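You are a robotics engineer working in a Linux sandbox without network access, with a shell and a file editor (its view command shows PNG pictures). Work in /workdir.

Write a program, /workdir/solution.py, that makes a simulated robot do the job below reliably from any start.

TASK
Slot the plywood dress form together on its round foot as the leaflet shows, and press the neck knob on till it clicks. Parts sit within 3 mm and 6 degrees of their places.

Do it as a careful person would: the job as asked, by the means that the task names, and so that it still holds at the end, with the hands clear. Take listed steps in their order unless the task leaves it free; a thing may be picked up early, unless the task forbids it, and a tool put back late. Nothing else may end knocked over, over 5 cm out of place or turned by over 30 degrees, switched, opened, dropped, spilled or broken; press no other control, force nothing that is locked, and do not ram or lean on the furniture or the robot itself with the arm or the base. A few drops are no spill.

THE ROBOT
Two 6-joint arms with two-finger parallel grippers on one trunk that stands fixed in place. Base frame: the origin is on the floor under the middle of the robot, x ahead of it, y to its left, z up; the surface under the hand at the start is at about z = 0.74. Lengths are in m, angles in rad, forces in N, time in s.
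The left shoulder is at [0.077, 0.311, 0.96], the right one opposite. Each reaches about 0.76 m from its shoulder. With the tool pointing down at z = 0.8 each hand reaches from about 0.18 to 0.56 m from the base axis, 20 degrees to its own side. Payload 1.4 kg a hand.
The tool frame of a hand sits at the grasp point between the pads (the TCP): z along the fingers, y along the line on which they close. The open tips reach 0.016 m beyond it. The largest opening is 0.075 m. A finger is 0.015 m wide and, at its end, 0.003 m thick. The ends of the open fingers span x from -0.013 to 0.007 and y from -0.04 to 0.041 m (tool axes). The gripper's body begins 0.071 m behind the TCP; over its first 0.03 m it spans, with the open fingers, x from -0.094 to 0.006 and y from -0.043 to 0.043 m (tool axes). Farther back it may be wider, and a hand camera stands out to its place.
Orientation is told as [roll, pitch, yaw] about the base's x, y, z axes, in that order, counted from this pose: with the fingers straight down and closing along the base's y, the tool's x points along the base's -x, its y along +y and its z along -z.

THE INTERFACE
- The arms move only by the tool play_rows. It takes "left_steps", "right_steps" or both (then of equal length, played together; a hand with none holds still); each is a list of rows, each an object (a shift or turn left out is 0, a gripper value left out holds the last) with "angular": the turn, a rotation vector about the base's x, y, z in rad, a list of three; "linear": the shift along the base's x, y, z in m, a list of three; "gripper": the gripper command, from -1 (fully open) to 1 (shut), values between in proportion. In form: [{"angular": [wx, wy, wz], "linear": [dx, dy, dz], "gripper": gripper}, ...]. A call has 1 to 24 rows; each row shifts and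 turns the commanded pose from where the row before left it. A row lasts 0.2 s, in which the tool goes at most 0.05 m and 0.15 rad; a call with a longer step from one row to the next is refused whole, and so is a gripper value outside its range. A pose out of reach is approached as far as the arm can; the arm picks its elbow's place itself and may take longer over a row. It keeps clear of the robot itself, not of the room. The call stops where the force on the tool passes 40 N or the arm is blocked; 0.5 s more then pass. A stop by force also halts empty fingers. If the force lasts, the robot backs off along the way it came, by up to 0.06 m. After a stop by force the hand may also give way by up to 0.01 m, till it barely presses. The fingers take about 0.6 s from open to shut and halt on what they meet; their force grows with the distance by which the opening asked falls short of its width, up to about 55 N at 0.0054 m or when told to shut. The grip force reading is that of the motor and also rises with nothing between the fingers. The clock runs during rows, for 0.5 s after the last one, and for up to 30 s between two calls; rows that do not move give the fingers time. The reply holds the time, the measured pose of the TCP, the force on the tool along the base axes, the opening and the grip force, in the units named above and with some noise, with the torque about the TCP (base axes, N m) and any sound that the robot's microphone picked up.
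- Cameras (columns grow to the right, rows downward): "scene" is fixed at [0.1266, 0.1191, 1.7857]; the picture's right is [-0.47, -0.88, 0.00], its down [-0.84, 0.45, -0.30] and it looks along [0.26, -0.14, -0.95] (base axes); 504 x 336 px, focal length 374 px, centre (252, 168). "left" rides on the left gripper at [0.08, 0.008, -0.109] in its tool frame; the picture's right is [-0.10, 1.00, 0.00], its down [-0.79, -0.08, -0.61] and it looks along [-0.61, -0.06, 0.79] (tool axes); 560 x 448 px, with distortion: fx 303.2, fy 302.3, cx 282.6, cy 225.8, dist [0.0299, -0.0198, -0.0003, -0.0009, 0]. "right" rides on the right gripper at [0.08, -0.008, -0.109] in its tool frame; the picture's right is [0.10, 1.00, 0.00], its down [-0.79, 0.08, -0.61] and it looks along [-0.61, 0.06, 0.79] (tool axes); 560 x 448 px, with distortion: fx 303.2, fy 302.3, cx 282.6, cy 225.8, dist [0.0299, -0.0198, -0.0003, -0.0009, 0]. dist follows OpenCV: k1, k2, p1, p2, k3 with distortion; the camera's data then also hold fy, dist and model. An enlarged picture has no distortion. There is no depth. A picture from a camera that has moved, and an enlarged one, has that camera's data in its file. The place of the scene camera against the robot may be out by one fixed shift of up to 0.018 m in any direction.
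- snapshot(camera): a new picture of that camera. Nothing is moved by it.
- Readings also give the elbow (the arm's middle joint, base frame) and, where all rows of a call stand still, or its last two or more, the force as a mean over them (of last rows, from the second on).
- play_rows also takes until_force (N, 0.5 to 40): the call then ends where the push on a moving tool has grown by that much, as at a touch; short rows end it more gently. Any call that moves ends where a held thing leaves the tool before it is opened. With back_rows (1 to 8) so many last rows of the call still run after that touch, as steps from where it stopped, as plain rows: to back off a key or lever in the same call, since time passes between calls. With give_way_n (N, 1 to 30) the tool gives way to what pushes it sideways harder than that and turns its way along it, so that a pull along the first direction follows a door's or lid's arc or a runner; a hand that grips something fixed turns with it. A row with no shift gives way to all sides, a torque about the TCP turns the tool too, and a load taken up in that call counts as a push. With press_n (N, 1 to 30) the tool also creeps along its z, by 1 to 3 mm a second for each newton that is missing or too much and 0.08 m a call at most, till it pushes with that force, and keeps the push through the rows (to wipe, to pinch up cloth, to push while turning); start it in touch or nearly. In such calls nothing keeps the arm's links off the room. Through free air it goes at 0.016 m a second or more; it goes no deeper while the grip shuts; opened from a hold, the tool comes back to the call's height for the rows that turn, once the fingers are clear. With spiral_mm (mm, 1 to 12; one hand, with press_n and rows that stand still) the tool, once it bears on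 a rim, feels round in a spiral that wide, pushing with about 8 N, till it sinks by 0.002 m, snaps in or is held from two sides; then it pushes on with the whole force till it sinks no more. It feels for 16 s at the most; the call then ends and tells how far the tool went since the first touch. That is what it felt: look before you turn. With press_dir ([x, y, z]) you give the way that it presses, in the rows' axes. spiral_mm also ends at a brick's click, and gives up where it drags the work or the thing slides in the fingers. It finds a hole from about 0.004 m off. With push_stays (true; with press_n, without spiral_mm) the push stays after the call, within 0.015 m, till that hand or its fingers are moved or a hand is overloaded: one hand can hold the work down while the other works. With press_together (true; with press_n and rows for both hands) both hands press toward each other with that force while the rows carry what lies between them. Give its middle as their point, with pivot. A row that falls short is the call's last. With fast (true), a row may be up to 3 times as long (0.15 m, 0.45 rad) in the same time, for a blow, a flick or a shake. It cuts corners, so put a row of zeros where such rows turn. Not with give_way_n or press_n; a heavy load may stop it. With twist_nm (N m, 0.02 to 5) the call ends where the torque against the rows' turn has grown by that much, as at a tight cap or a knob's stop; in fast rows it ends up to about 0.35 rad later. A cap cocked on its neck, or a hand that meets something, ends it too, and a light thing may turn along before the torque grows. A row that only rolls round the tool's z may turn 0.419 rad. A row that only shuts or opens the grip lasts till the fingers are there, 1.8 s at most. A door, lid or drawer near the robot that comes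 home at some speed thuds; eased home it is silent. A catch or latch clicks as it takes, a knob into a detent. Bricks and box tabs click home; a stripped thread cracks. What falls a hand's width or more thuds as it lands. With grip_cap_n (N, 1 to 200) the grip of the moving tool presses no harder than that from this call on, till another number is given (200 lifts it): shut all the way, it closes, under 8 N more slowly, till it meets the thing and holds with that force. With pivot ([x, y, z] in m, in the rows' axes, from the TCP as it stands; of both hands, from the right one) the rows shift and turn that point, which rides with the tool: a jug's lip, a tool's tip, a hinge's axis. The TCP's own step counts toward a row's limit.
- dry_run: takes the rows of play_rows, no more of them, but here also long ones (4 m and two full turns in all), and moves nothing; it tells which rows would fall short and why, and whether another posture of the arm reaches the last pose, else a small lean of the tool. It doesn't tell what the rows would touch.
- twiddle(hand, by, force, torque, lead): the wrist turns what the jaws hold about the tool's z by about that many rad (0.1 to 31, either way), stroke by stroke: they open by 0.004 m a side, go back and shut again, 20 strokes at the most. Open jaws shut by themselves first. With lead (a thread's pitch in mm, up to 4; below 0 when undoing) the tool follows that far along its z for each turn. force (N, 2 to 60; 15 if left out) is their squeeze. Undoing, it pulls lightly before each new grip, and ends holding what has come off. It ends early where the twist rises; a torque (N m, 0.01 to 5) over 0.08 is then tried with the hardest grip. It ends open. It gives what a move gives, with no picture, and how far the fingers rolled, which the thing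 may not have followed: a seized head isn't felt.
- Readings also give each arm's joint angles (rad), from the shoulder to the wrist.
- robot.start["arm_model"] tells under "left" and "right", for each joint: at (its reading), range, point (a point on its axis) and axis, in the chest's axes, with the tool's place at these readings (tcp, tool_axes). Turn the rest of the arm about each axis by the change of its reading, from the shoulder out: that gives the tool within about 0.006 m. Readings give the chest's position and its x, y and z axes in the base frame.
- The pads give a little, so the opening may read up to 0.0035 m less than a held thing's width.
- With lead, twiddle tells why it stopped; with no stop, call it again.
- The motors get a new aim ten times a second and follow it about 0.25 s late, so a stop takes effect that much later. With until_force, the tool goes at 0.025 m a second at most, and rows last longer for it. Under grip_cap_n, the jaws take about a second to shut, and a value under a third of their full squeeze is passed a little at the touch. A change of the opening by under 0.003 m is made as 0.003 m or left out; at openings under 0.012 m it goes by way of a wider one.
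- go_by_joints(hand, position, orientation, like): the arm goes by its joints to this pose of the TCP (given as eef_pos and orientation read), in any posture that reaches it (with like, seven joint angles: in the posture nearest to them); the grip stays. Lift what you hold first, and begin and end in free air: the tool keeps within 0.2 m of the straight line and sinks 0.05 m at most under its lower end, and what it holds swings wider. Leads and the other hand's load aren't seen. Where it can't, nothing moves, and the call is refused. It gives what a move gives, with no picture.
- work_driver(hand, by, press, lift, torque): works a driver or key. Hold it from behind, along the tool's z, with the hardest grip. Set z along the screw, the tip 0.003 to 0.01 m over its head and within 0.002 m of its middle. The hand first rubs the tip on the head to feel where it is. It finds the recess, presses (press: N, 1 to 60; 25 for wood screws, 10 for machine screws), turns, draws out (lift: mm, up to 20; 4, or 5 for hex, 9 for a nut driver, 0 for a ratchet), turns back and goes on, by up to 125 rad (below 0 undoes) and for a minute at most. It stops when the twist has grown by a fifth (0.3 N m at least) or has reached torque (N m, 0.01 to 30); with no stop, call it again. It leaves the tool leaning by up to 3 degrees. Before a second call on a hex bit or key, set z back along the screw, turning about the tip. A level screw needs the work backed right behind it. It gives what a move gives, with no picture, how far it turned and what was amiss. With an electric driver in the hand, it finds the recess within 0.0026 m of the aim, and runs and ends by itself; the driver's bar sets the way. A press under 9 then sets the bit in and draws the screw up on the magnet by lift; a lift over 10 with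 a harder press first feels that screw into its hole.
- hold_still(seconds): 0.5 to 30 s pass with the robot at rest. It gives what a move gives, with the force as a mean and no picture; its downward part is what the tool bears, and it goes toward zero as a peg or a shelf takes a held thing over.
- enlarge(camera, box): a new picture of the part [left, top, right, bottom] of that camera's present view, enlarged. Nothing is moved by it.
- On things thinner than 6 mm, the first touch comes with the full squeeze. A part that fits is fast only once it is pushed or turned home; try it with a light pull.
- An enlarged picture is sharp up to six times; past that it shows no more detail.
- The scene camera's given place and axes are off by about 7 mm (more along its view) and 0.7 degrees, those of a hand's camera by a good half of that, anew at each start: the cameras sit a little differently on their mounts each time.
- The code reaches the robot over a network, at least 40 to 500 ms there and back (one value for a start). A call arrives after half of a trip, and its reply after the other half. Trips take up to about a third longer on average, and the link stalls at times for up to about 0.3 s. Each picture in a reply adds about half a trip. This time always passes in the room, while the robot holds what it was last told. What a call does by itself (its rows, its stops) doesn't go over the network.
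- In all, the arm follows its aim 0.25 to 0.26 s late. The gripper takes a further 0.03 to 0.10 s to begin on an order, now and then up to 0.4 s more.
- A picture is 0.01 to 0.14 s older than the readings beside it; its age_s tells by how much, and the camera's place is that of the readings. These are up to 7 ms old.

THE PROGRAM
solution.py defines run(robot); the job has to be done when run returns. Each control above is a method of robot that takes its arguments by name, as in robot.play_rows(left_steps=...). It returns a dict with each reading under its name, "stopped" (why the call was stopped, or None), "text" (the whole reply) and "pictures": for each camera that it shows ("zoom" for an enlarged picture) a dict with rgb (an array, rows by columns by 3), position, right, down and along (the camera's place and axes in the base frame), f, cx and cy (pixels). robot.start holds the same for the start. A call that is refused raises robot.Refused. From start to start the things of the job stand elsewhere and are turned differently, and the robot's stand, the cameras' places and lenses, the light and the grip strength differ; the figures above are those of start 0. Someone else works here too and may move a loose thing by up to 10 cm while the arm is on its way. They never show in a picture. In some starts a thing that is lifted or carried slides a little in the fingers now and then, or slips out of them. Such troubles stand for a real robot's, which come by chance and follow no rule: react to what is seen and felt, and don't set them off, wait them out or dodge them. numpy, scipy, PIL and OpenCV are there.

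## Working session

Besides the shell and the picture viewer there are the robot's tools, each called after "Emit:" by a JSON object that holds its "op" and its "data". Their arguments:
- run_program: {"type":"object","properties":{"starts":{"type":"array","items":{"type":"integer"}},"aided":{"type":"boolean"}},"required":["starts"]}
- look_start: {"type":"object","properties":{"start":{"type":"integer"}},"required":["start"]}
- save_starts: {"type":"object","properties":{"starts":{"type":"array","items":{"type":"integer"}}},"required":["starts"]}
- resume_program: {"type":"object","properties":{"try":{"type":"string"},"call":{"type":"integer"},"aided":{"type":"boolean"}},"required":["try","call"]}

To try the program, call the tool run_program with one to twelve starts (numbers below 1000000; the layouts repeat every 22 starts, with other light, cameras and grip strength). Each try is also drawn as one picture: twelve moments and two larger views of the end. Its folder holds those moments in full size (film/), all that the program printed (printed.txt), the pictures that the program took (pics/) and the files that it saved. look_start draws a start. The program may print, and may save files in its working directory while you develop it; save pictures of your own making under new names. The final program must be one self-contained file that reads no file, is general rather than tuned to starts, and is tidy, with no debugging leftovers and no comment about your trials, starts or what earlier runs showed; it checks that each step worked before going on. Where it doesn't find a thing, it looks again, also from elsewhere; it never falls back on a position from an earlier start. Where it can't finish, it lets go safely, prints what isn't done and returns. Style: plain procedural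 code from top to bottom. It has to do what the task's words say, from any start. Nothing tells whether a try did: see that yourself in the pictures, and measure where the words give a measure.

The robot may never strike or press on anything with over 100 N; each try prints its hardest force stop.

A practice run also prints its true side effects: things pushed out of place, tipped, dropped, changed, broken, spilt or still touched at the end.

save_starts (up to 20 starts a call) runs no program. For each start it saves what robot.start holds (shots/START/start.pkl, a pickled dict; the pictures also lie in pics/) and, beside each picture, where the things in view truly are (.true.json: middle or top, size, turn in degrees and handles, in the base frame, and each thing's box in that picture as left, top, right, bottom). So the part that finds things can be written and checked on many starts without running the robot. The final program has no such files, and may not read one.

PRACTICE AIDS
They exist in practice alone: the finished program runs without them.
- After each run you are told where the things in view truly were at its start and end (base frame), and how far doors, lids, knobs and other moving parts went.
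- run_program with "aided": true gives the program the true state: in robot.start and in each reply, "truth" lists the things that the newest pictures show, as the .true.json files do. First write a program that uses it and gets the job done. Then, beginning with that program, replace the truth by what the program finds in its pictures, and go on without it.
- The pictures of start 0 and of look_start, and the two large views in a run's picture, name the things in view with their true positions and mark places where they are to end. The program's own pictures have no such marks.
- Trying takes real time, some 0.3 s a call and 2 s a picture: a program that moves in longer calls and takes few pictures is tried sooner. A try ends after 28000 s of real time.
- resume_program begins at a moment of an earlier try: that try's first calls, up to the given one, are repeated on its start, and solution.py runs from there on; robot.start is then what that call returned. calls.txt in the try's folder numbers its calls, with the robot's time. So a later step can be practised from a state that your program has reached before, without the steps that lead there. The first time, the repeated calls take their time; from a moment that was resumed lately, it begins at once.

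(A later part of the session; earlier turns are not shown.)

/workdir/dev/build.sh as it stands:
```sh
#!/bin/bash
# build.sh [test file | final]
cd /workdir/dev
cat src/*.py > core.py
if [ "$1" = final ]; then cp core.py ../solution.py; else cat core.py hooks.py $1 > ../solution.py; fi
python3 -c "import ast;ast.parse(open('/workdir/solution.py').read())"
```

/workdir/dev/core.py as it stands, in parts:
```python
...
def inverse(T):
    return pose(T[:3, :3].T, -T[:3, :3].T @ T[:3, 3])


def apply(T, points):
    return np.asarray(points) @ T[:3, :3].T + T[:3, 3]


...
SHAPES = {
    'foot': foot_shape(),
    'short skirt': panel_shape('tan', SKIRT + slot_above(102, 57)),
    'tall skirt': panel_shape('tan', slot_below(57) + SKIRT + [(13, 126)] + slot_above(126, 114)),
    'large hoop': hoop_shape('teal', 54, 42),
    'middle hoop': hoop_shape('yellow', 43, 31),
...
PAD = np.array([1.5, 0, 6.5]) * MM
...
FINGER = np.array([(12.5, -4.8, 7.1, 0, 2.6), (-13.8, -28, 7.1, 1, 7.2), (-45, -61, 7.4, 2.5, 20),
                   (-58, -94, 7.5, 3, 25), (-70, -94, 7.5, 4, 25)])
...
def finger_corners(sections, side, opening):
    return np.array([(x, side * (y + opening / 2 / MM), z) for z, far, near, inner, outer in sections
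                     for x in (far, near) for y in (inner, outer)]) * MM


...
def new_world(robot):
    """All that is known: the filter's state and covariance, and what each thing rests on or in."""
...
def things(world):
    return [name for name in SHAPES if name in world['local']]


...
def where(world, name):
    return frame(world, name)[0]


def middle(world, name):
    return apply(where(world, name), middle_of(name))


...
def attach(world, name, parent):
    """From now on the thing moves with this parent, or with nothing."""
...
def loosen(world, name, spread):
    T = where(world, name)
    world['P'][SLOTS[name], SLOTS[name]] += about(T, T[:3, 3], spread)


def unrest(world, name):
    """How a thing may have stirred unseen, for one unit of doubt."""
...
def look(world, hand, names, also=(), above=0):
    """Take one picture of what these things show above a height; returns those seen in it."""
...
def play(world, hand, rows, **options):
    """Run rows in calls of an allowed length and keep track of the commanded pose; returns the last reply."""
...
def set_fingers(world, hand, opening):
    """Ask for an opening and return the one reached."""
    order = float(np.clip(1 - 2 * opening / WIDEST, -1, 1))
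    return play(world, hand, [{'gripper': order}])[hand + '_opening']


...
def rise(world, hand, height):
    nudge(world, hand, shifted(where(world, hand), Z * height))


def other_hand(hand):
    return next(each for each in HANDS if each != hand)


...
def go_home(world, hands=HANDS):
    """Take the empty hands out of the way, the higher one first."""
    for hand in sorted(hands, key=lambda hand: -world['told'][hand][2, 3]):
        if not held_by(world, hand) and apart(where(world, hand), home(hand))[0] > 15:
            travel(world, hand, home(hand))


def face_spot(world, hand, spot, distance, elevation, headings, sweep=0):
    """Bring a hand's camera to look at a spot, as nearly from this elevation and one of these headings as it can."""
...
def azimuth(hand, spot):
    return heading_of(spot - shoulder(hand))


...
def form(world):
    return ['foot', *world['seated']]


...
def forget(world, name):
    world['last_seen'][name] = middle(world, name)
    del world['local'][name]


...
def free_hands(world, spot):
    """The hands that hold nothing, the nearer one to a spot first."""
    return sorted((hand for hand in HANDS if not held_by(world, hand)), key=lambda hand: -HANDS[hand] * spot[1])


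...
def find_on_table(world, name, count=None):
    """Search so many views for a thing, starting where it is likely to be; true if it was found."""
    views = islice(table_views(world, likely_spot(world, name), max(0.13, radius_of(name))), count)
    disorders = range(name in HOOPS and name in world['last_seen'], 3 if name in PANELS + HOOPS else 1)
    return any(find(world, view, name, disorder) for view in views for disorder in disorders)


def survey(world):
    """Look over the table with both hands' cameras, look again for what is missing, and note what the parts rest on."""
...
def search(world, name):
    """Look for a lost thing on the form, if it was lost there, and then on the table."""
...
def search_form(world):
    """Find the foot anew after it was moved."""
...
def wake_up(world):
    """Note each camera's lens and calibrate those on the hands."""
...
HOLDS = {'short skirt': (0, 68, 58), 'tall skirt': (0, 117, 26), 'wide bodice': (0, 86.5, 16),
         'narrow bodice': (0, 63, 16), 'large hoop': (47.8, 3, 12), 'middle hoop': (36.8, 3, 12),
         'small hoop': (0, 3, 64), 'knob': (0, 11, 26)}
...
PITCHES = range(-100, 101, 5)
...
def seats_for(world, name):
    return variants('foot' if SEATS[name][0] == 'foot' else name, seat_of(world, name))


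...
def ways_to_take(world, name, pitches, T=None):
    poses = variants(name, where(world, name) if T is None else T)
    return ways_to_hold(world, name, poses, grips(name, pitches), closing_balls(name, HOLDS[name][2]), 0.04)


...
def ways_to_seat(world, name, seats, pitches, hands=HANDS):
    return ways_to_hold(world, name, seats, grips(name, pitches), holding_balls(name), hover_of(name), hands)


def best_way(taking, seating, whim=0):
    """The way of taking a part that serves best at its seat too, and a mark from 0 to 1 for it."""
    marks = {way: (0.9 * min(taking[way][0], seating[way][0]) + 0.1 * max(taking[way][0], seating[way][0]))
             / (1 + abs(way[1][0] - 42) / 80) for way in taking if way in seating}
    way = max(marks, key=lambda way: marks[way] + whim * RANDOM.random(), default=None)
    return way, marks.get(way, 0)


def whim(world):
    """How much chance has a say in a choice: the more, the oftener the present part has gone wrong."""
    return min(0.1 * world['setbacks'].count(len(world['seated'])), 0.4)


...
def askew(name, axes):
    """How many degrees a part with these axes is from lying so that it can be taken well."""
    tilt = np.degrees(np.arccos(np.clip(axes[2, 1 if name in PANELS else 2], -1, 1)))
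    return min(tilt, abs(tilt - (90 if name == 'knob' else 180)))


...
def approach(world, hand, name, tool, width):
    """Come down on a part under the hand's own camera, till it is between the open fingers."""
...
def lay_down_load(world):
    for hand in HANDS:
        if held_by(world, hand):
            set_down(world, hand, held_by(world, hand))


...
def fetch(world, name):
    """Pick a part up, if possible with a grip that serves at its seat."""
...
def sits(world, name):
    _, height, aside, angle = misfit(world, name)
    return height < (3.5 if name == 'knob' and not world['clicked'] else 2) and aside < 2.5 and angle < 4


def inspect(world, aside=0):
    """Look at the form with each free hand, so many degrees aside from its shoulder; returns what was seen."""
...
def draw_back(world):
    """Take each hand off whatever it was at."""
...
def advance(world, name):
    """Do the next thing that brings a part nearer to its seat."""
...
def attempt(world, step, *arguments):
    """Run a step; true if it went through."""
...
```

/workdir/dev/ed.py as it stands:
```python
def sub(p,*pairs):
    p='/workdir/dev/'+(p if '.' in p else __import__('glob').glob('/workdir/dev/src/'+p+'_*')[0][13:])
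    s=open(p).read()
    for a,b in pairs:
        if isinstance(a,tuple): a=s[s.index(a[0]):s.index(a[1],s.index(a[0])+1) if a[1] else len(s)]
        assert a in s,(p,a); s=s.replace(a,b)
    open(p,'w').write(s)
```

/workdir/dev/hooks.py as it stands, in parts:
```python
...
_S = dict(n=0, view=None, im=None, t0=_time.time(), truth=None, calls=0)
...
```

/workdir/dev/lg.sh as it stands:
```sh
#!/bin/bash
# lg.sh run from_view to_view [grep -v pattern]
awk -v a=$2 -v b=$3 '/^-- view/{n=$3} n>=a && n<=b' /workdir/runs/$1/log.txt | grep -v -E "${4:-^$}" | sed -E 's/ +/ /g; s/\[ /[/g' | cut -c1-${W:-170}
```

View /tmp/m.png

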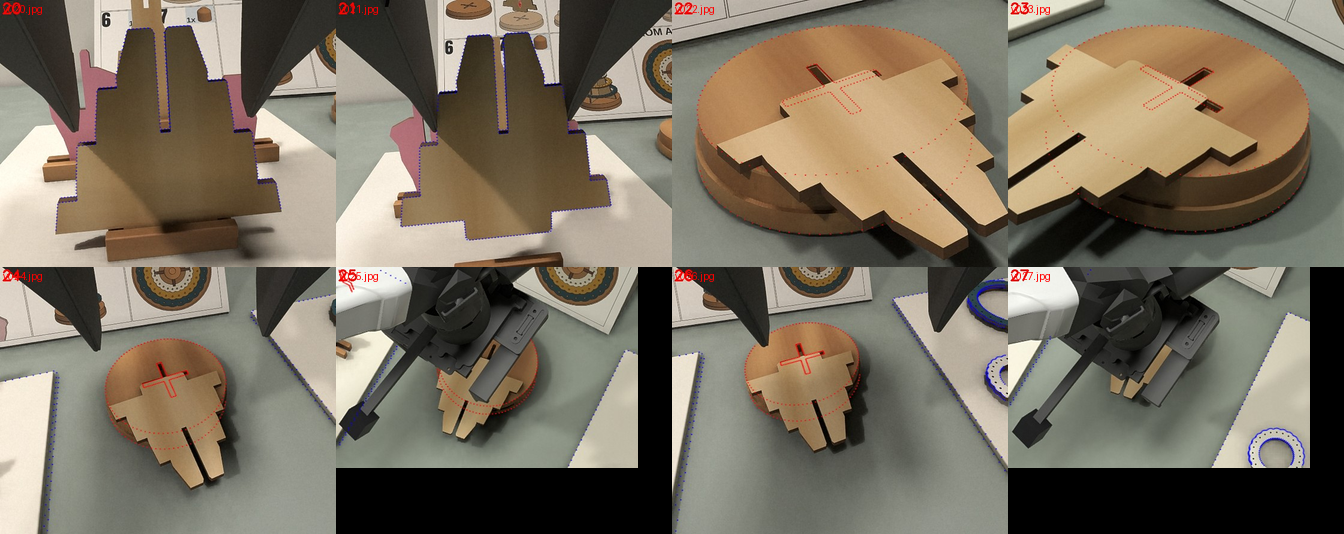

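```bash
cd /workdir; W=150 dev/lg.sh 047_start90021 75 88 'DRY|saw .* board' | head -60; echo ....; W=150 dev/lg.sh 047_start90021 129 134 'saw .* board| saw ' | head -40
```

```text
-- view 75 scene f=1432 call 209 t=350
setback: the foot cannot be found
 play right 16 rows [91.81 131.76 32.3 ] at [301. -426.5 994.1] F [-2.1, 1.7, -1.8] open 0.0749 lag 2 
 play left 31 rows [155.36 -337.19 -111.01] at [459.7 86.1 890.2] F [0.6, 0.7, 1.4] open 0.0749 lag 5 
-- view 76 left f=715 call 215 t=357
 MISS foot n2 sup 0.49 col 0.81 share 1.00 off [0.02 0.66 -0.96] [0.42 0.82 -0.31]
 no short skirt [(0.22, 0.18, 0.9), (0.16, 0.2, 0.87), (0.19, 0.17, 0.89), (0.3, 0.11, 0.81)] 0.4s
 play left 31 rows [-156.03 338.41 106.85] at [303.7 426.8 993.4] F [2.5, 0.8, 1.6] open 0.0749 lag 3 
 play right 32 rows [178.9 413.72 -113.01] at [481.3 -12.9 883.6] F [0.2, 0.4, 0.9] open 0.0749 lag 3 
-- view 77 right f=722 call 222 t=364
 MISS foot n2 sup 0.53 col 0.79 share 1.00 off [0.45 0.29 -0.52] [1.68 -0.01 -0.78]
 no short skirt [(0.15, 0.22, 0.88), (0.23, 0.27, 0.87), (0.15, 0.22, 0.86), (0.3, 0.12, 0.63)] 0.3s
 play right 32 rows [-181.79 -414.15 109.4 ] at [301.3 -428.8 990.9] F [2.6, -0.5, 1.2] open 0.0749 lag 4 
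 play left 32 rows [180.07 -390.95 -69.18] at [483. 36.1 919.3] F [1.2, -1.5, 1.6] open 0.0749 lag 5 
-- view 78 left f=511 call 229 t=371
 MISS foot n2 sup 0.54 col 0.90 share 1.00 off [0.11 0.07 1.08] [-0.03 1.99 0.1 ]
 saw large hoop n1 sup 0.95 col 0.92 share 0.28 off [0.31 0.21 0.35] [1.42 2.66 -1.59]
 no short skirt [(0.17, 0.73, 1.0), (0.25, 1.0, 1.0), (0.15, 0.77, 1.0), (0.15, 0.75, 1.0)] 0.3s
 FOUND short skirt [(0.94, 0.99, 1.0), (0.96, 0.99, 0.94), (0.19, 0.76, 0.52), (0.19, 0.79, 0.51), (0.09, 0.64, 0.52), (0.23, 0.75, 0.53), (0.23, 0.72
 play left 32 rows [-179.51 389.26 77.59] at [304.1 423.7 1000.5] F [1.4, 0.1, 1.1] open 0.0749 lag 1 
PLAN short skirt left width 58 grip pitch 45 heading 7 tool tilt 45 part tilt 90
 play left 1 rows [0. 0. 0.] -1.0 at [303.6 423.8 1000.2] F [0.5, 0.8, 0.8] open 0.0749 lag 1 
 play left 34 rows [205.05 -378.05 -169.05] at [510. 45.4 834.6] F [0.2, -0.5, 0.3] open 0.0749 lag 4 
-- view 79 left f=835 call 237 t=382
 saw short skirt n1 sup 0.97 col 0.98 share 0.98 off [-0.03 -0.1 -0.12] [0.36 -0.02 1.73]
 saw foot n2 sup 0.81 col 1.00 share 0.45 off [0. 0.14 0.48] [0.07 -0.53 -0.16]
 play left 4 rows [-2.69 -0.22 -23.59] at [507.5 45.1 811.3] F [3.2, -1.4, -0.2] open 0.0749 lag 4 
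-- view 80 left f=851 call 239 t=384
 saw short skirt n1 sup 0.96 col 0.98 share 0.98 off [0.01 -0.02 -0.02] [0.66 0.57 0.59]
 play left 3 rows [-0.46 -0.59 -19.77] at [505.8 44.1 791.1] F [-1.0, 0.7, 1.0] open 0.0749 lag 3 
-- view 81 left f=846 call 241 t=386
 saw short skirt n1 sup 0.95 col 1.00 share 0.94 off [-0.01 0.03 -0.09] [-0.12 -0.43 0.41]
 play left 6 rows [1.11 0.56 -0.05] at [506.5 45.3 791.6] F [-1.1, -0.5, 0.9] open 0.0749 lag 3 
 play left 5 rows [0. 0. 0.] at [506.5 45.2 790.1] F [0.2, -1.1, 1.0] open 0.0376 lag 2 
 play left 5 rows [0. 0. 0.] at [506.4 45.2 790.1] F [0.0, -0.3, -0.5] open 0.0376 lag 2 
 play left 5 rows [0. 0. 0.] at [506.6 45. 789.9] F [0.0, -0.2, 0.5] open 0.0376 lag 2 
 play left 5 rows [0. 0. 0.] at [506.8 45.1 789.9] F [0.1, -0.4, 1.0] open 0.0372 lag 2 
-- view 82 left f=686 call 247 t=392
 saw short skirt n1 sup 0.87 col 0.99 share 0.70 off [0.06 1.04 0. ] [-1.83 0.36 -16.83]
 play left 6 rows [0.17 0.23 39.85] at [504.6 47.6 822.1] F [0.4, 0.3, -1.1] open 0.0372 lag 7 
-- view 83 left f=854 call 249 t=394
 saw short skirt n1 sup 0.96 col 0.99 share 0.76 off [0.03 -0.19 0.06] [0.37 -0.15 -0.77]
 play left 31 rows [74.75 22.26 54.56] at [580.5 66.8 883.7] F [2.2, 0.3, -0.4] open 0.0372 lag 1 
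 play left 5 rows [-1.52 3.19 -7.35] at [580.1 70.1 877.9] F [0.5, 0.1, -0.1] open 0.0372 lag 3 
 play right 31 rows [276.71 359.29 -146.65] at [576.9 -68.5 847.6] F [-0.5, 0.1, 0.4] open 0.0749 lag 4 
-- view 84 right f=582 call 257 t=406
 saw short skirt n1 sup 0.95 col 0.59 share 1.00 off [-0.29 0.33 0.21] [-2.85 -4.01 -1.05]
 saw foot n1 sup 0.87 col 0.99 share 0.94 off [0.28 -0.01 -0.32] [1.14 -1.24 0.9 ]
-- view 85 left f=784 call 258 t=408
 saw short skirt n1 sup 0.94 col 1.00 share 0.76 off [-0.24 0.01 -0.08] [-0.01 -0.3 0.01]
 saw foot n1 sup 0.95 col 0.86 share 0.57 off [-0.07 -0.03 -0.45] [0.27 0.86 0.59]
LOWER short skirt True h 25.6 aside 2.61 angle 0.69 lag 1.5
 play left 5 rows [1.49 1.71 -9.75] at [581.3 71.8 868.9] F [0.1, -0.1, 0.6] open 0.0372 lag 3 
 play left 6 rows [-0.12 -0.07 -1.87] at [579.1 72.2 863. ] F [-1.5, 0.0, -0.3] open 0.0372 lag 2 
 play left 6 rows [1.6 -0.43 3.21] at [582.9 71.9 870.2] F [1.5, 0.2, 0.4] open 0.0372 lag 3 
 play left 5 rows [-1.51 -0.24 -2.57] at [581.8 71.9 865.4] F [1.6, -0.8, 0.2] open 0.0372 lag 2 
 play left 6 rows [-0.5 -0.21 0.94] at [579.8 72. 865.1] F [-1.8, 0.5, 0.2] open 0.0372 lag 1 
 play left 6 rows [0.68 -0.28 1.12] at [581.4 72.1 867.7] F [-0.1, 0.0, -0.2] open 0.0372 lag 2 
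-- view 86 right f=630 call 265 t=415
 saw short skirt n1 sup 0.94 col 0.43 share 1.00 off [0.1 -0.05 0.21] [0.48 0.43 0.33]
....
-- view 129 right f=728 call 384 t=653
 play right 32 rows [-121.93 -403.83 51.26] at [300.4 -425.6 989.1] F [0.0, 1.5, -0.3] open 0.0749 lag 2 
 play left 38 rows [-11.53 -346.47 -115.2 ] at [291.1 78.2 884.6] F [0.1, -0.9, 2.4] open 0.0749 lag 3 
-- view 130 left f=1209 call 391 t=660
 MISS large hoop n3 sup 0.04 col 0.22 share 1.00 off [-3.9 8.92 7.17] [8.21 3.5 1.89]
 play left 6 rows [11.58 -8.8 20.62] at [301.9 70.2 903.1] F [-1.9, 1.5, 0.3] open 0.0749 lag 1 
-- view 131 left f=523 call 394 t=663
 FOUND large hoop [(1.13, 0.92, 1.0)] 0.4s [317.9 62.66 742.76] 0
 play left 36 rows [1.71 357.22 93.71] at [305.3 425.8 996.7] F [3.8, 2.2, 0.9] open 0.0749 lag 3 
PLAN large hoop left width 12 grip pitch 40 heading 28 tool tilt 40 part tilt 0
 play left 1 rows [0. 0. 0.] 0.09333333333333327 at [304.6 425.9 996.7] F [0.4, -0.2, 0.9] open 0.0346 lag 3 
 DRY left True left hand would fall short: row 17, 18 (row 17: the arm would meet the robot's body; short by 0.004 m and 0.0 rad; no clear posture rea
 DRY left True left hand would fall short: row 16, 17 (row 16: the arm would meet the robot's body; short by 0.03 m and 0.0 rad; no clear posture reac
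 DRY left True left hand would fall short: row 17, 18 (row 17: the arm would meet the robot's body; short by 0.004 m and 0.0 rad; no clear posture rea
 DRY left True left hand would fall short: row 18, 19 (row 18: the arm would meet the robot's body; short by 0.03 m and 0.0 rad; no clear posture reac
 DRY left True left hand would fall short: row 17, 18 (row 17: the arm would meet the robot's body; short by 0.014 m and 0.0 rad; no clear posture rea
 DRY left True left hand would fall short: row 16, 17, 18 (row 16: the arm would meet the robot's body; short by 0.006 m and 0.0 rad; no clear posture
 DRY left True left hand would fall short: row 14, 15, 16, 17 (row 14: the arm would meet the robot's body; short by 0.007 m and 0.0 rad; no clear pos
 DRY left True left hand would fall short: row 17, 18 (row 17: the arm would meet the robot's body; short by 0.007 m and 0.017 rad; no clear posture r
setback: the left hand has no free way
 play left 1 rows [1.9 -1.99 0.23] at [305.9 424.6 996.8] F [0.5, 1.7, 2.0] open 0.0346 lag 2 
 play right 1 rows [0.62 0.17 -1.78] at [300.3 -425.4 988.6] F [1.0, -0.2, 1.2] open 0.0749 lag 0 
 play left 1 rows [0. 0. 0.] -1.0 at [306. 424.4 996.6] F [0.1, 0.2, 0.6] open 0.0745 lag 0 
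 play left 28 rows [100.17 -317.59 -52.22] at [405.7 107.3 947.9] F [-0.5, 0.8, 1.9] open 0.0745 lag 3 
-- view 132 left f=723 call 413 t=705
 play left 29 rows [-103.04 318.63 49.34] at [302.6 426.6 993.9] F [-0.1, -1.2, -0.7] open 0.0745 lag 1 
 play right 32 rows [120.85 403.43 -49.43] at [421.2 -21.5 942.2] F [1.0, -0.4, 0.9] open 0.0749 lag 3 
-- view 133 right f=732 call 420 t=718
 play right 32 rows [-121.21 -403.35 50.86] at [300.4 -424.6 989.7] F [1.6, -0.5, -0.5] open 0.0749 lag 1 
 play left 44 rows [-87.47 -350.08 -112.5 ] at [216.5 74.7 882.9] F [-0.3, -1.1, 1.4] open 0.0745 lag 2 
-- view 134 left f=1188 call 427 t=728
 play left 44 rows [86.72 352.29 114.16] at [301.8 426.4 995.6] F [0.1, -0.5, -0.2] open 0.0745 lag 2 
PLAN large hoop left width 12 grip pitch 40 heading -112 tool tilt 40 part tilt 0
 play left 1 rows [0. 0. 0.] 0.09333333333333327 at [302. 426.5 995.9] F [-0.6, -0.6, 0.5] open 0.0346 lag 1 
 play left 36 rows [-18.21 -352.9 -193.69] at [284.4 74.9 803.6] F [0.0, 0.8, 2.7] open 0.0346 lag 2 
```

```bash
cd /workdir; W=150 dev/lg.sh 047_start90022 36 70 'DRY|saw |^--|MISS' | head -70
```

```text
LOWER tall skirt True h 118.1 aside 0.81 angle 0.98 lag 3.2
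 play left 5 rows [0.17 0.97 -12.08] at [529.6 35.8 976.5] F [0.8, -0.2, -0.4] open 0.0248 lag 1 
 play left 5 rows [-0.65 1.16 -3.71] at [529. 36.9 971.7] F [0.3, -0.9, 0.6] open 0.0248 lag 0 
LOWER tall skirt True h 105.2 aside 0.64 angle 0.14 lag 0.3
 play left 5 rows [0.41 0.57 -20.14] at [528.7 38.2 951.8] F [-3.2, 3.2, -0.5] open 0.0248 lag 1 
LOWER tall skirt True h 85.7 aside 1.33 angle 0.33 lag 1.1
 play left 6 rows [0.98 -0.69 -0.64] at [530. 37.3 952.9] F [1.4, -2.1, -0.1] open 0.0248 lag 2 
LOWER tall skirt True h 86.4 aside 0.83 angle 0.29 lag 1.8
 play left 6 rows [-0.34 0.37 -25.3 ] at [529.6 38. 928.9] F [-0.1, 0.5, 0.6] open 0.0248 lag 3 
LOWER tall skirt True h 62.5 aside 0.89 angle 0.30 lag 3.2
 play left 6 rows [0.02 -0.47 -1.37] at [530.1 37.7 929.2] F [0.5, -0.5, 0.1] open 0.0248 lag 5 
LOWER tall skirt True h 62.8 aside 2.09 angle 0.39 lag 4.8
 play left 5 rows [-1.11 1.53 -24.85] at [533.3 36. 922.4] F [-0.2, -3.3, 6.5] open 0.0248 lag 23 
LOWER tall skirt True h 56.5 aside 0.77 angle 1.93 lag 23.2
 play left 3 rows [4.38 -2.13 22.7 ] at [532.5 36.9 924.8] F [-2.8, 2.5, -0.7] open 0.0248 lag 3 
 play left 1 rows [0.06 -0.05 5.04] at [532.5 35.9 928.2] F [-4.9, 5.5, -1.6] open 0.0248 lag 2 
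LOWER tall skirt True h 62.3 aside 0.78 angle 1.64 lag 1.9
 play left 6 rows [0.51 -3.26 -0.78] at [534. 34.2 929.1] F [0.5, 0.1, 0.6] open 0.0248 lag 1 
 play left 6 rows [-1. -1.59 -1.66] at [533.4 32.3 928.6] F [1.1, -2.1, 1.0] open 0.0248 lag 2 
 play left 6 rows [-0.33 0.23 -0.92] at [533. 32.5 926.2] F [0.6, 0.0, 0.2] open 0.0248 lag 1 
LOWER tall skirt True h 59.3 aside 1.08 angle 0.36 lag 1.3
 play left 5 rows [-1.76 0.62 -21.31] at [533.5 31.5 922.6] F [1.1, -3.6, 4.3] open 0.0248 lag 18 
LOWER tall skirt True h 56.7 aside 2.93 angle 0.81 lag 17.8
 play left 2 rows [3.52 -1.34 17.43] at [533.4 31.4 923. ] F [-1.1, 0.7, 1.3] open 0.0248 lag 0 
 play left 1 rows [0.05 -0.05 5.04] at [533. 31.7 924. ] F [-1.0, 1.3, -0.6] open 0.0248 lag 4 
LOWER tall skirt True h 57.8 aside 2.36 angle 0.33 lag 4.1
 play left 6 rows [-1.17 1.83 3.32] at [533.2 33.2 927.6] F [0.9, -2.7, -0.2] open 0.0248 lag 4 
 play left 6 rows [-1.38 0.28 -0.26] at [532.3 33.5 928.8] F [1.3, -1.2, -0.5] open 0.0248 lag 3 
LOWER tall skirt True h 62.4 aside 1.13 angle 0.28 lag 2.7
 play left 5 rows [-1.59 0.57 -24.38] at [534.1 32.7 921.8] F [-1.4, 0.6, 5.5] open 0.0248 lag 16 
LOWER tall skirt True h 56.5 aside 1.99 angle 0.90 lag 15.9
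 play left 2 rows [4.79 -1.33 15.07] at [534.3 33.4 922.9] F [-1.8, 2.1, -1.0] open 0.0248 lag 1 
 play left 1 rows [0.05 -0.05 5.04] at [533.9 33.2 925.1] F [-1.2, 0.3, -0.3] open 0.0248 lag 3 
LOWER tall skirt True h 59.0 aside 1.03 angle 0.58 lag 2.9
 play left 6 rows [-0.18 -0.71 2.25] at [534.4 31.7 928.6] F [0.7, -1.3, 0.0] open 0.0248 lag 2 
 play left 6 rows [-0.69 0.76 -1.26] at [534.5 33. 925.1] F [0.8, -1.5, 1.6] open 0.0248 lag 4 
LOWER tall skirt True h 58.6 aside 0.88 angle 0.35 lag 4.0
 play left 5 rows [-1.85 -0.02 -20.52] at [534.8 31.2 921.5] F [-0.2, -1.5, 4.1] open 0.0248 lag 14 
LOWER tall skirt True h 56.5 aside 3.07 angle 0.68 lag 13.6
setback: the tall skirt would not go into its seat
 play left 2 rows [3.18 -2.18 13.09] at [535.2 30.8 922.3] F [-3.6, 3.0, 0.3] open 0.0248 lag 1 
 play left 1 rows [0. 0. 0.] 1.0 at [535.2 30.8 922.4] F [-0.8, 1.4, 1.1] open 0.0248 lag 0 
 play left 9 rows [0.18 0.03 58.69] at [535. 31.4 969.9] F [-3.1, 2.4, -2.2] open 0.0248 lag 11 
 play right 1 rows [0.78 -0.99 0.05] at [519.5 -135.8 892.5] F [-6.3, 0.9, -1.5] open 0.075 lag 1 
 play right 43 rows [-200.4 52.81 15.54] at [317.8 -83.7 906.3] F [-0.3, -1.3, 0.0] open 0.075 lag 2 
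 play right 58 rows [-29.9 -336.71 85.75] at [288.2 -418.7 993.5] F [0.5, -1.7, 0.9] open 0.075 lag 1 
 play left 2 rows [-4.36 5.21 8.77] at [532. 35.2 982.5] F [4.3, -4.8, 1.7] open 0.0248 lag 7 
 play right 29 rows [232.47 281.97 -104.31] at [522.6 -136.8 891.3] F [2.0, 0.0, 0.4] open 0.075 lag 2 
```

```bash
cd /workdir/dev; cat > /tmp/e2.py <<'E'
from ed import sub
sub('j', (('def recover(world, name):', 'def advance('), '''def look_again(world, name):
    """Look at a loose part; forget its place if it is not there, or if it keeps going wrong."""
    if name in things(world) and not world['parent'][name]:
        spot = middle(world, name)
        hand = free_hands(world, spot)[0]
        go_home(world, [other_hand(hand)])
        face_spot(world, hand, spot, 0.3, 40, [azimuth(hand, spot) / 2])
        if name not in look(world, hand, [name], form(world)) or whim(world) > 0.25:
            forget(world, name)


def form_is_gone(world, seen):
    return len(seen) < len(form(world)) / 2 or 'foot' not in seen and len(seen) < 2


def recover(world, name):
    """Draw the hands back, and find out anew where the part and the form are; a fallen part may cover the form."""
    draw_back(world)
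    if 'foot' not in things(world):
        return
    look_again(world, name)
    seen, top = inspect(world), form(world)[-1]
    if form_is_gone(world, seen) and name not in things(world) and find_on_table(world, name, 3):
        seen = inspect(world)
    if form_is_gone(world, seen):
        search_form(world)
    elif top != 'foot' and len(free_hands(world, Z)) == 2 and not (top in seen and sits(world, top)):
        attach(world, world['seated'].pop(), None)
        look_again(world, top)


'''))
E
PYTHONPATH=$PYTHONPATH:/workdir/dev python3 /tmp/e2.py
cat > t15.py <<'E'

import re as _re
_VAR = [(68, 0), (82, 0), (82, 6), (68, 6)]
def _test(robot):
    k0 = int(_re.search(r'start(\d+)', _os.getcwd()).group(1))
    world = new_world(robot); wake_up(world); survey(world); name = 'short skirt'
    R = open('res.txt', 'w')
    fetch(world, name)
    for trial in range(8):
        h, down = _VAR[(trial + k0) % 4]
        try:
            HOLDS[name] = (0, 68, 58)
            lay_down_load(world)
            if name not in things(world): search(world, name)
            go_home(world)
            HOLDS[name] = (0, h, 58)
            taking = ways_to_take(world, name, PITCHES)
            seating = ways_to_seat(world, name, seats_for(world, name), {key[0] for _, key in taking})
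            way, mark = best_way(taking, seating, 0.1)
            if way is None:
                way = max(taking, key=lambda w: taking[w][0])
            hand, tool = way[0], taking[way][1]
            approach(world, hand, name, tool, 58)
            G0 = inverse(where(world, name)) @ where(world, hand)
            tip = apply(where(world, hand), finger_corners(FINGER[:1], 1, 0))[:, 2].min() - apply(where(world, name), SHAPES[name]['edges'][:, :3])[:, 2].min()
            if down: play(world, hand, [{'linear': [0, 0, -down / 2000]}] * 2)
            z0 = world['told'][hand][2, 3]; ops = []
            for force in (4, 8, 12, 25, 200):
                r = play(world, hand, [{'gripper': 1}] + [{}] * 4, grip_cap_n=force)
                ops.append(f"{r[hand + '_opening'] * 1000:.1f}/{(world['told'][hand][2, 3] - z0) * 1000:.1f}")
                if force == 4:
                    loosen(world, name, (2, 2, 3, 7, 7, 2)); look(world, hand, [name])
                    p4 = apply(inverse(where(world, name)) @ where(world, hand), PAD)[2] * 1000
            loosen(world, name, (2, 2, 3, 7, 7, 2)); look(world, hand, [name])
            p = apply(inverse(where(world, name)) @ where(world, hand), PAD) * 1000
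            line = f"{k0} h{h} d{down} v{_S['n']} {hand[0]} pitch {way[1][0]} tilt {np.degrees(np.arccos(-tool[2, 2])):.0f} lowx {int(tool[2, 0] < 0)} pad0 {apply(G0, PAD)[2] * 1000:.1f} tip {tip * 1000:.1f} | {' '.join(ops)} | pad {p4:.1f} {p[2]:.1f}"
            world['width'], world['goes'] = 58, 0
            if world['reply'][hand + '_opening'] > 0.03:
                attach(world, name, hand); world['P'] += 1.5 ** 2 * unrest(world, name)
                try:
                    rise(world, hand, 0.04); look(world, hand, [name])
                    line += f" | up {world['reply'][hand + '_opening'] * 1000:.1f} pad {apply(inverse(where(world, name)) @ where(world, hand), PAD)[2] * 1000:.1f} askew {askew(name, where(world, name)[:3, :3]):.0f} OK"
                except Setback as e:
                    line += ' | LOST on rise'
            else:
                line += ' | FAIL'
                set_fingers(world, hand, 0.075); rise(world, hand, 0.05); forget(world, name)
            _print(line, file=R, flush=True)
        except Setback as e:
            _print(k0, 'setback', e, file=R, flush=True)
            attempt(world, recover, name)
_p1 = print
def print(*a, **k): _print(*a, **k, file=_F, flush=True)
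E
./build.sh t15.py
```

```text
(no output)
```

Emit:
{"op": "run_program", "data": {"starts": [80015,80016,80018,80019,80021,80024,80028,80033], "aided": false}}

```text
start 80015: the program ran to its end; ended at 471 s after 276 calls; force stops 0; side effects: df skirt a is still touched; picture: runs/048_start80015/film.png
truly, at the start (base frame, m): weighted round foot middle [0.498, 0.057, 0.751], turned 1.0 degrees; short skirt panel middle [0.47, 0.282, 0.799], turned -93.0 degrees; tall skirt panel middle [0.625, 0.272, 0.811], turned -93.0 degrees; wide bodice panel middle [0.553, 0.327, 0.792], turned -93.0 degrees; narrow bodice panel middle [0.547, 0.225, 0.78], turned -93.0 degrees; large hoop middle [0.6, -0.213, 0.758], turned -91.0 degrees; middle hoop middle [0.459, -0.264, 0.758], turned -91.0 degrees; small hoop middle [0.491, -0.137, 0.758], turned -91.0 degrees; neck knob middle [0.564, -0.042, 0.753], turned 168.0 degrees; dress hoop board middle [0.53, -0.202, 0.748], turned -91.0 degrees; dress panel board middle [0.53, 0.278, 0.75], turned -93.0 degrees
truly, at the end (base frame, m): weighted round foot middle [0.498, 0.057, 0.751], turned 1.0 degrees; short skirt panel middle [0.356, 0.01, 0.778], turned -28.0 degrees; tall skirt panel middle [0.625, 0.272, 0.811], turned -93.0 degrees; wide bodice panel middle [0.553, 0.327, 0.792], turned -93.0 degrees; narrow bodice panel middle [0.547, 0.225, 0.78], turned -93.0 degrees; large hoop middle [0.6, -0.213, 0.758], turned -91.0 degrees; middle hoop middle [0.459, -0.264, 0.758], turned -91.0 degrees; small hoop middle [0.491, -0.137, 0.758], turned -91.0 degrees; neck knob middle [0.564, -0.042, 0.753], turned 168.0 degrees; dress panel board middle [0.53, 0.278, 0.75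], turned -93.0 degrees; dress hoop board middle [0.53, -0.202, 0.748], turned -91.0 degrees; cardboard base middle [0.507, -0.443, 0.745], turned 97.0 degrees; dress form leaflet middle [0.804, 0.034, 0.873], turned -90.0 degrees
views 68 calls 276 real 293 sim 471.2

start 80016: the program ran to its end; ended at 594 s after 274 calls; force stops 0; side effects: df skirt a is still touched; picture: runs/048_start80016/film.png
truly, at the start (base frame, m): weighted round foot middle [0.538, 0.026, 0.751], turned -83.0 degrees; short skirt panel middle [0.438, 0.265, 0.799], turned -81.0 degrees; tall skirt panel middle [0.591, 0.29, 0.811], turned -81.0 degrees; wide bodice panel middle [0.508, 0.327, 0.792], turned -81.0 degrees; narrow bodice panel middle [0.525, 0.227, 0.78], turned -81.0 degrees; large hoop middle [0.618, -0.217, 0.758], turned -91.0 degrees; middle hoop middle [0.477, -0.267, 0.758], turned -91.0 degrees; small hoop middle [0.509, -0.14, 0.758], turned -91.0 degrees; neck knob middle [0.465, -0.198, 0.761], turned -95.0 degrees; cardboard base middle [0.496, -0.439, 0.745], turned 89.0 degrees; dress panel board middle [0.497, 0.275, 0.75], turned -81.0 degrees; dress hoop board middle [0.548, -0.206, 0.748], turned -91.0 degrees
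truly, at the end (base frame, m): weighted round foot middle [0.538, 0.026, 0.751], turned -83.0 degrees; short skirt panel middle [0.366, 0.031, 0.764], turned 150.0 degrees; tall skirt panel middle [0.591, 0.29, 0.811], turned -81.0 degrees; wide bodice panel middle [0.508, 0.327, 0.792], turned -81.0 degrees; narrow bodice panel middle [0.525, 0.227, 0.78], turned -81.0 degrees; large hoop middle [0.618, -0.217, 0.758], turned -91.0 degrees; middle hoop middle [0.477, -0.267, 0.758], turned -91.0 degrees; small hoop middle [0.509, -0.14, 0.758], turned -91.0 degrees; neck knob middle [0.465, -0.198, 0.761], turned -95.0 degrees; dress hoop board middle [0.548, -0.206, 0.748], turned -91.0 degrees; cardboard base middle [0.496, -0.439, 0.745], turned 89.0 degrees; dress panel board middle [0.497, 0.275, 0.75], turned -81.0 degrees
views 70 calls 274 real 326 sim 592.8

start 80018: the program ran to its end; ended at 514 s after 290 calls; force stops 0; side effects: df skirt a is still touched; picture: runs/048_start80018/film.png
truly, at the start (base frame, m): weighted round foot middle [0.578, 0.062, 0.751], turned 7.0 degrees; short skirt panel middle [0.442, 0.299, 0.799], turned -84.0 degrees; tall skirt panel middle [0.596, 0.316, 0.811], turned -84.0 degrees; wide bodice panel middle [0.516, 0.358, 0.792], turned -84.0 degrees; narrow bodice panel middle [0.527, 0.257, 0.78], turned -84.0 degrees; large hoop middle [0.61, -0.165, 0.758], turned -90.0 degrees; middle hoop middle [0.47, -0.217, 0.758], turned -90.0 degrees; small hoop middle [0.5, -0.09, 0.758], turned -90.0 degrees; neck knob middle [0.551, -0.274, 0.761], turned 84.0 degrees; dress panel board middle [0.502, 0.306, 0.75], turned -84.0 degrees; cardboard base middle [0.575, -0.397, 0.745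], turned 71.0 degrees
truly, at the end (base frame, m): weighted round foot middle [0.578, 0.062, 0.751], turned 7.0 degrees; short skirt panel middle [0.369, 0.099, 0.772], turned 155.0 degrees; tall skirt panel middle [0.596, 0.316, 0.811], turned -84.0 degrees; wide bodice panel middle [0.516, 0.358, 0.792], turned -84.0 degrees; narrow bodice panel middle [0.527, 0.257, 0.78], turned -84.0 degrees; large hoop middle [0.61, -0.165, 0.758], turned -90.0 degrees; middle hoop middle [0.47, -0.217, 0.758], turned -90.0 degrees; small hoop middle [0.5, -0.09, 0.758], turned -90.0 degrees; neck knob middle [0.551, -0.274, 0.761], turned 84.0 degrees; dress panel board middle [0.502, 0.306, 0.75], turned -84.0 degrees; dress hoop board middle [0.54, -0.155, 0.748], turned -90.0 degrees; cardboard base middle [0.575, -0.397, 0.745], turned 71.0 degrees; dress form leaflet middle [0.794, 0.008, 0.873], turned -89.0 degrees
views 70 calls 290 real 297 sim 514.1

start 80019: the program ran to its end; ended at 492 s after 300 calls; force stops 0; side effects: df skirt a is still touched; picture: runs/048_start80019/film.png
truly, at the start (base frame, m): weighted round foot middle [0.565, -0.014, 0.751], turned -140.0 degrees; short skirt panel middle [0.467, 0.247, 0.799], turned -91.0 degrees; tall skirt panel middle [0.622, 0.243, 0.811], turned -91.0 degrees; wide bodice panel middle [0.548, 0.295, 0.792], turned -91.0 degrees; narrow bodice panel middle [0.546, 0.193, 0.78], turned -91.0 degrees; large hoop middle [0.61, -0.265, 0.758], turned -90.0 degrees; middle hoop middle [0.47, -0.317, 0.758], turned -90.0 degrees; small hoop middle [0.5, -0.19, 0.758], turned -90.0 degrees; neck knob middle [0.566, -0.375, 0.761], turned -32.0 degrees; cardboard base middle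 [0.522, -0.496, 0.745], turned 78.0 degrees; dress panel board middle [0.527, 0.245, 0.75], turned -91.0 degrees; dress hoop board middle [0.54, -0.255, 0.748], turned -90.0 degrees
truly, at the end (base frame, m): weighted round foot middle [0.565, -0.014, 0.751], turned -140.0 degrees; short skirt panel middle [0.356, -0.016, 0.757], turned -30.0 degrees; tall skirt panel middle [0.622, 0.243, 0.811], turned -91.0 degrees; wide bodice panel middle [0.548, 0.295, 0.792], turned -91.0 degrees; large hoop middle [0.61, -0.265, 0.758], turned -90.0 degrees; middle hoop middle [0.47, -0.317, 0.758], turned -90.0 degrees; small hoop middle [0.5, -0.19, 0.758], turned -90.0 degrees; neck knob middle [0.566, -0.375, 0.761], turned -32.0 degrees; dress panel board middle [0.527, 0.245, 0.75], turned -91.0 degrees; dress hoop board middle [0.54, -0.255, 0.748], turned -90.0 degrees; cardboard base middle [0.522, -0.496, 0.745], turned 78.0 degrees; dress form leaflet middle [0.802, -0.051, 0.873], turned -91.0 degrees
views 79 calls 300 real 316 sim 491.5

start 80021: the program ran to its end; ended at 471 s after 271 calls; force stops 0; side effects: df skirt a is still touched; picture: runs/048_start80021/film.png
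truly, at the start (base frame, m): weighted round foot middle [0.487, 0.07, 0.751], turned 27.0 degrees; short skirt panel middle [0.448, 0.314, 0.799], turned -73.0 degrees; tall skirt panel middle [0.597, 0.358, 0.811], turned -73.0 degrees; wide bodice panel middle [0.511, 0.385, 0.792], turned -73.0 degrees; narrow bodice panel middle [0.54, 0.287, 0.78], turned -73.0 degrees; large hoop middle [0.622, -0.167, 0.758], turned -90.0 degrees; middle hoop middle [0.482, -0.219, 0.758], turned -90.0 degrees; small hoop middle [0.512, -0.092, 0.758], turned -90.0 degrees; neck knob middle [0.363, -0.184, 0.753], turned 105.0 degrees; cardboard base middle [0.539, -0.407, 0.745], turned 101.0 degrees; dress panel board middle [0.506, 0.331, 0.75], turned -73.0 degrees
truly, at the end (base frame, m): weighted round foot middle [0.487, 0.07, 0.751], turned 27.0 degrees; short skirt panel middle [0.341, 0.089, 0.772], turned -32.0 degrees; tall skirt panel middle [0.597, 0.358, 0.811], turned -73.0 degrees; wide bodice panel middle [0.511, 0.385, 0.792], turned -73.0 degrees; narrow bodice panel middle [0.54, 0.287, 0.78], turned -73.0 degrees; large hoop middle [0.622, -0.167, 0.758], turned -90.0 degrees; middle hoop middle [0.482, -0.219, 0.758], turned -90.0 degrees; small hoop middle [0.512, -0.092, 0.758], turned -90.0 degrees; neck knob middle [0.363, -0.184, 0.753], turned 105.0 degrees; dress panel board middle [0.506, 0.331, 0.75], turned -73.0 degrees; dress hoop board middle [0.552, -0.157, 0.748], turned -90.0 degrees; cardboard base middle [0.539, -0.407, 0.745], turned 101.0 degrees; dress form leaflet middle [0.813, 0.06, 0.873], turned -89.0 degrees
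views 71 calls 273 real 290 sim 471.0

start 80024: the program ran to its end; ended at 499 s after 294 calls; force stops 0; side effects: df skirt a is still touched; picture: runs/048_start80024/film.png
truly, at the start (base frame, m): weighted round foot middle [0.531, 0.041, 0.751], turned -117.0 degrees; short skirt panel middle [0.469, 0.301, 0.799], turned -100.0 degrees; tall skirt panel middle [0.622, 0.273, 0.811], turned -100.0 degrees; wide bodice panel middle [0.557, 0.336, 0.792], turned -100.0 degrees; narrow bodice panel middle [0.539, 0.236, 0.78], turned -100.0 degrees; large hoop middle [0.605, -0.212, 0.758], turned -89.0 degrees; middle hoop middle [0.466, -0.266, 0.758], turned -89.0 degrees; small hoop middle [0.494, -0.139, 0.758], turned -89.0 degrees; neck knob middle [0.362, -0.289, 0.753], turned -15.0 degrees; dress panel board middle [0.528, 0.29, 0.75], turned -100.0 degrees; cardboard base middle [0.622, -0.46, 0.745], turned 95.0 degrees
truly, at the end (base frame, m): weighted round foot middle [0.531, 0.041, 0.751], turned -117.0 degrees; short skirt panel middle [0.353, 0.067, 0.767], turned 150.0 degrees; tall skirt panel middle [0.622, 0.273, 0.811], turned -100.0 degrees; wide bodice panel middle [0.557, 0.336, 0.792], turned -100.0 degrees; narrow bodice panel middle [0.539, 0.236, 0.78], turned -100.0 degrees; large hoop middle [0.605, -0.212, 0.758], turned -89.0 degrees; middle hoop middle [0.466, -0.266, 0.758], turned -89.0 degrees; small hoop middle [0.494, -0.139, 0.758], turned -89.0 degrees; neck knob middle [0.362, -0.289, 0.753], turned -15.0 degrees; dress hoop board middle [0.535, -0.203, 0.748], turned -89.0 degrees; dress panel board middle [0.528, 0.29, 0.75], turned -100.0 degrees; cardboard base middle [0.622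, -0.46, 0.745], turned 95.0 degrees
views 81 calls 294 real 323 sim 498.8

start 80028: the program ran to its end; ended at 542 s after 290 calls; force stops 0; side effects: df skirt a is still touched; picture: runs/048_start80028/film.png
truly, at the start (base frame, m): weighted round foot middle [0.516, 0.042, 0.751], turned 130.0 degrees; short skirt panel middle [0.476, 0.292, 0.799], turned -90.0 degrees; tall skirt panel middle [0.631, 0.292, 0.811], turned -90.0 degrees; wide bodice panel middle [0.556, 0.342, 0.792], turned -90.0 degrees; narrow bodice panel middle [0.556, 0.241, 0.78], turned -90.0 degrees; large hoop middle [0.61, -0.22, 0.758], turned -92.0 degrees; middle hoop middle [0.468, -0.267, 0.758], turned -92.0 degrees; small hoop middle [0.502, -0.141, 0.758], turned -92.0 degrees; neck knob middle [0.361, -0.235, 0.753], turned -76.0 degrees; cardboard base middle [0.549, -0.461, 0.745], turned 77.0 degrees; dress panel board middle [0.536, 0.292, 0.75], turned -90.0 degrees; dress hoop board middle [0.54, -0.207, 0.748], turned -92.0 degrees
truly, at the end (base frame, m): weighted round foot middle [0.516, 0.042, 0.751], turned 130.0 degrees; short skirt panel middle [0.353, 0.006, 0.776], turned -29.0 degrees; tall skirt panel middle [0.631, 0.292, 0.811], turned -90.0 degrees; wide bodice panel middle [0.556, 0.342, 0.792], turned -90.0 degrees; narrow bodice panel middle [0.557, 0.24, 0.78], turned -90.0 degrees; large hoop middle [0.61, -0.22, 0.758], turned -92.0 degrees; middle hoop middle [0.468, -0.267, 0.758], turned -92.0 degrees; small hoop middle [0.502, -0.141, 0.758], turned -92.0 degrees; neck knob middle [0.361, -0.235, 0.753], turned -76.0 degrees; dress hoop board middle [0.54, -0.207, 0.748], turned -92.0 degrees;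 dress panel board middle [0.536, 0.292, 0.75], turned -90.0 degrees; cardboard base middle [0.549, -0.461, 0.745], turned 77.0 degrees; dress form leaflet middle [0.812, 0.051, 0.873], turned -89.0 degrees
views 79 calls 290 real 327 sim 541.4

start 80033: the program ran to its end; ended at 533 s after 305 calls; force stops 0; side effects: none; picture: runs/048_start80033/film.png
truly, at the start (base frame, m): weighted round foot middle [0.586, 0.057, 0.751], turned 4.0 degrees; short skirt panel middle [0.446, 0.296, 0.799], turned -90.0 degrees; tall skirt panel middle [0.601, 0.295, 0.811], turned -90.0 degrees; wide bodice panel middle [0.526, 0.345, 0.792], turned -90.0 degrees; narrow bodice panel middle [0.525, 0.244, 0.78], turned -90.0 degrees; large hoop middle [0.61, -0.215, 0.758], turned -90.0 degrees; middle hoop middle [0.47, -0.267, 0.758], turned -90.0 degrees; small hoop middle [0.5, -0.14, 0.758], turned -90.0 degrees; neck knob middle [0.386, -0.134, 0.757], turned 8.0 degrees; cardboard base middle [0.562, -0.449, 0.745], turned 102.0 degrees; dress panel board middle [0.506, 0.295, 0.75], turned -90.0 degrees; dress hoop board middle [0.54, -0.205, 0.748], turned -90.0 degrees
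truly, at the end (base frame, m): weighted round foot middle [0.586, 0.057, 0.751], turned 4.0 degrees; short skirt panel middle [0.422, -0.026, 0.742], turned -15.0 degrees; tall skirt panel middle [0.601, 0.295, 0.811], turned -90.0 degrees; wide bodice panel middle [0.526, 0.345, 0.792], turned -90.0 degrees; narrow bodice panel middle [0.525, 0.244, 0.78], turned -90.0 degrees; large hoop middle [0.61, -0.215, 0.758], turned -90.0 degrees; middle hoop middle [0.47, -0.267, 0.758], turned -90.0 degrees; small hoop middle [0.5, -0.14, 0.758], turned -90.0 degrees; neck knob middle [0.386, -0.135, 0.757], turned 7.0 degrees; dress hoop board middle [0.54, -0.205, 0.748], turned -90.0 degrees; dress panel board middle [0.506, 0.295, 0.75], turned -90.0 degrees; cardboard base middle [0.562, -0.449, 0.745], turned 102.0 degrees; dress form leaflet middle [0.798, 0.15, 0.873], turned -93.0 degrees
views 79 calls 305 real 319 sim 533.4
```

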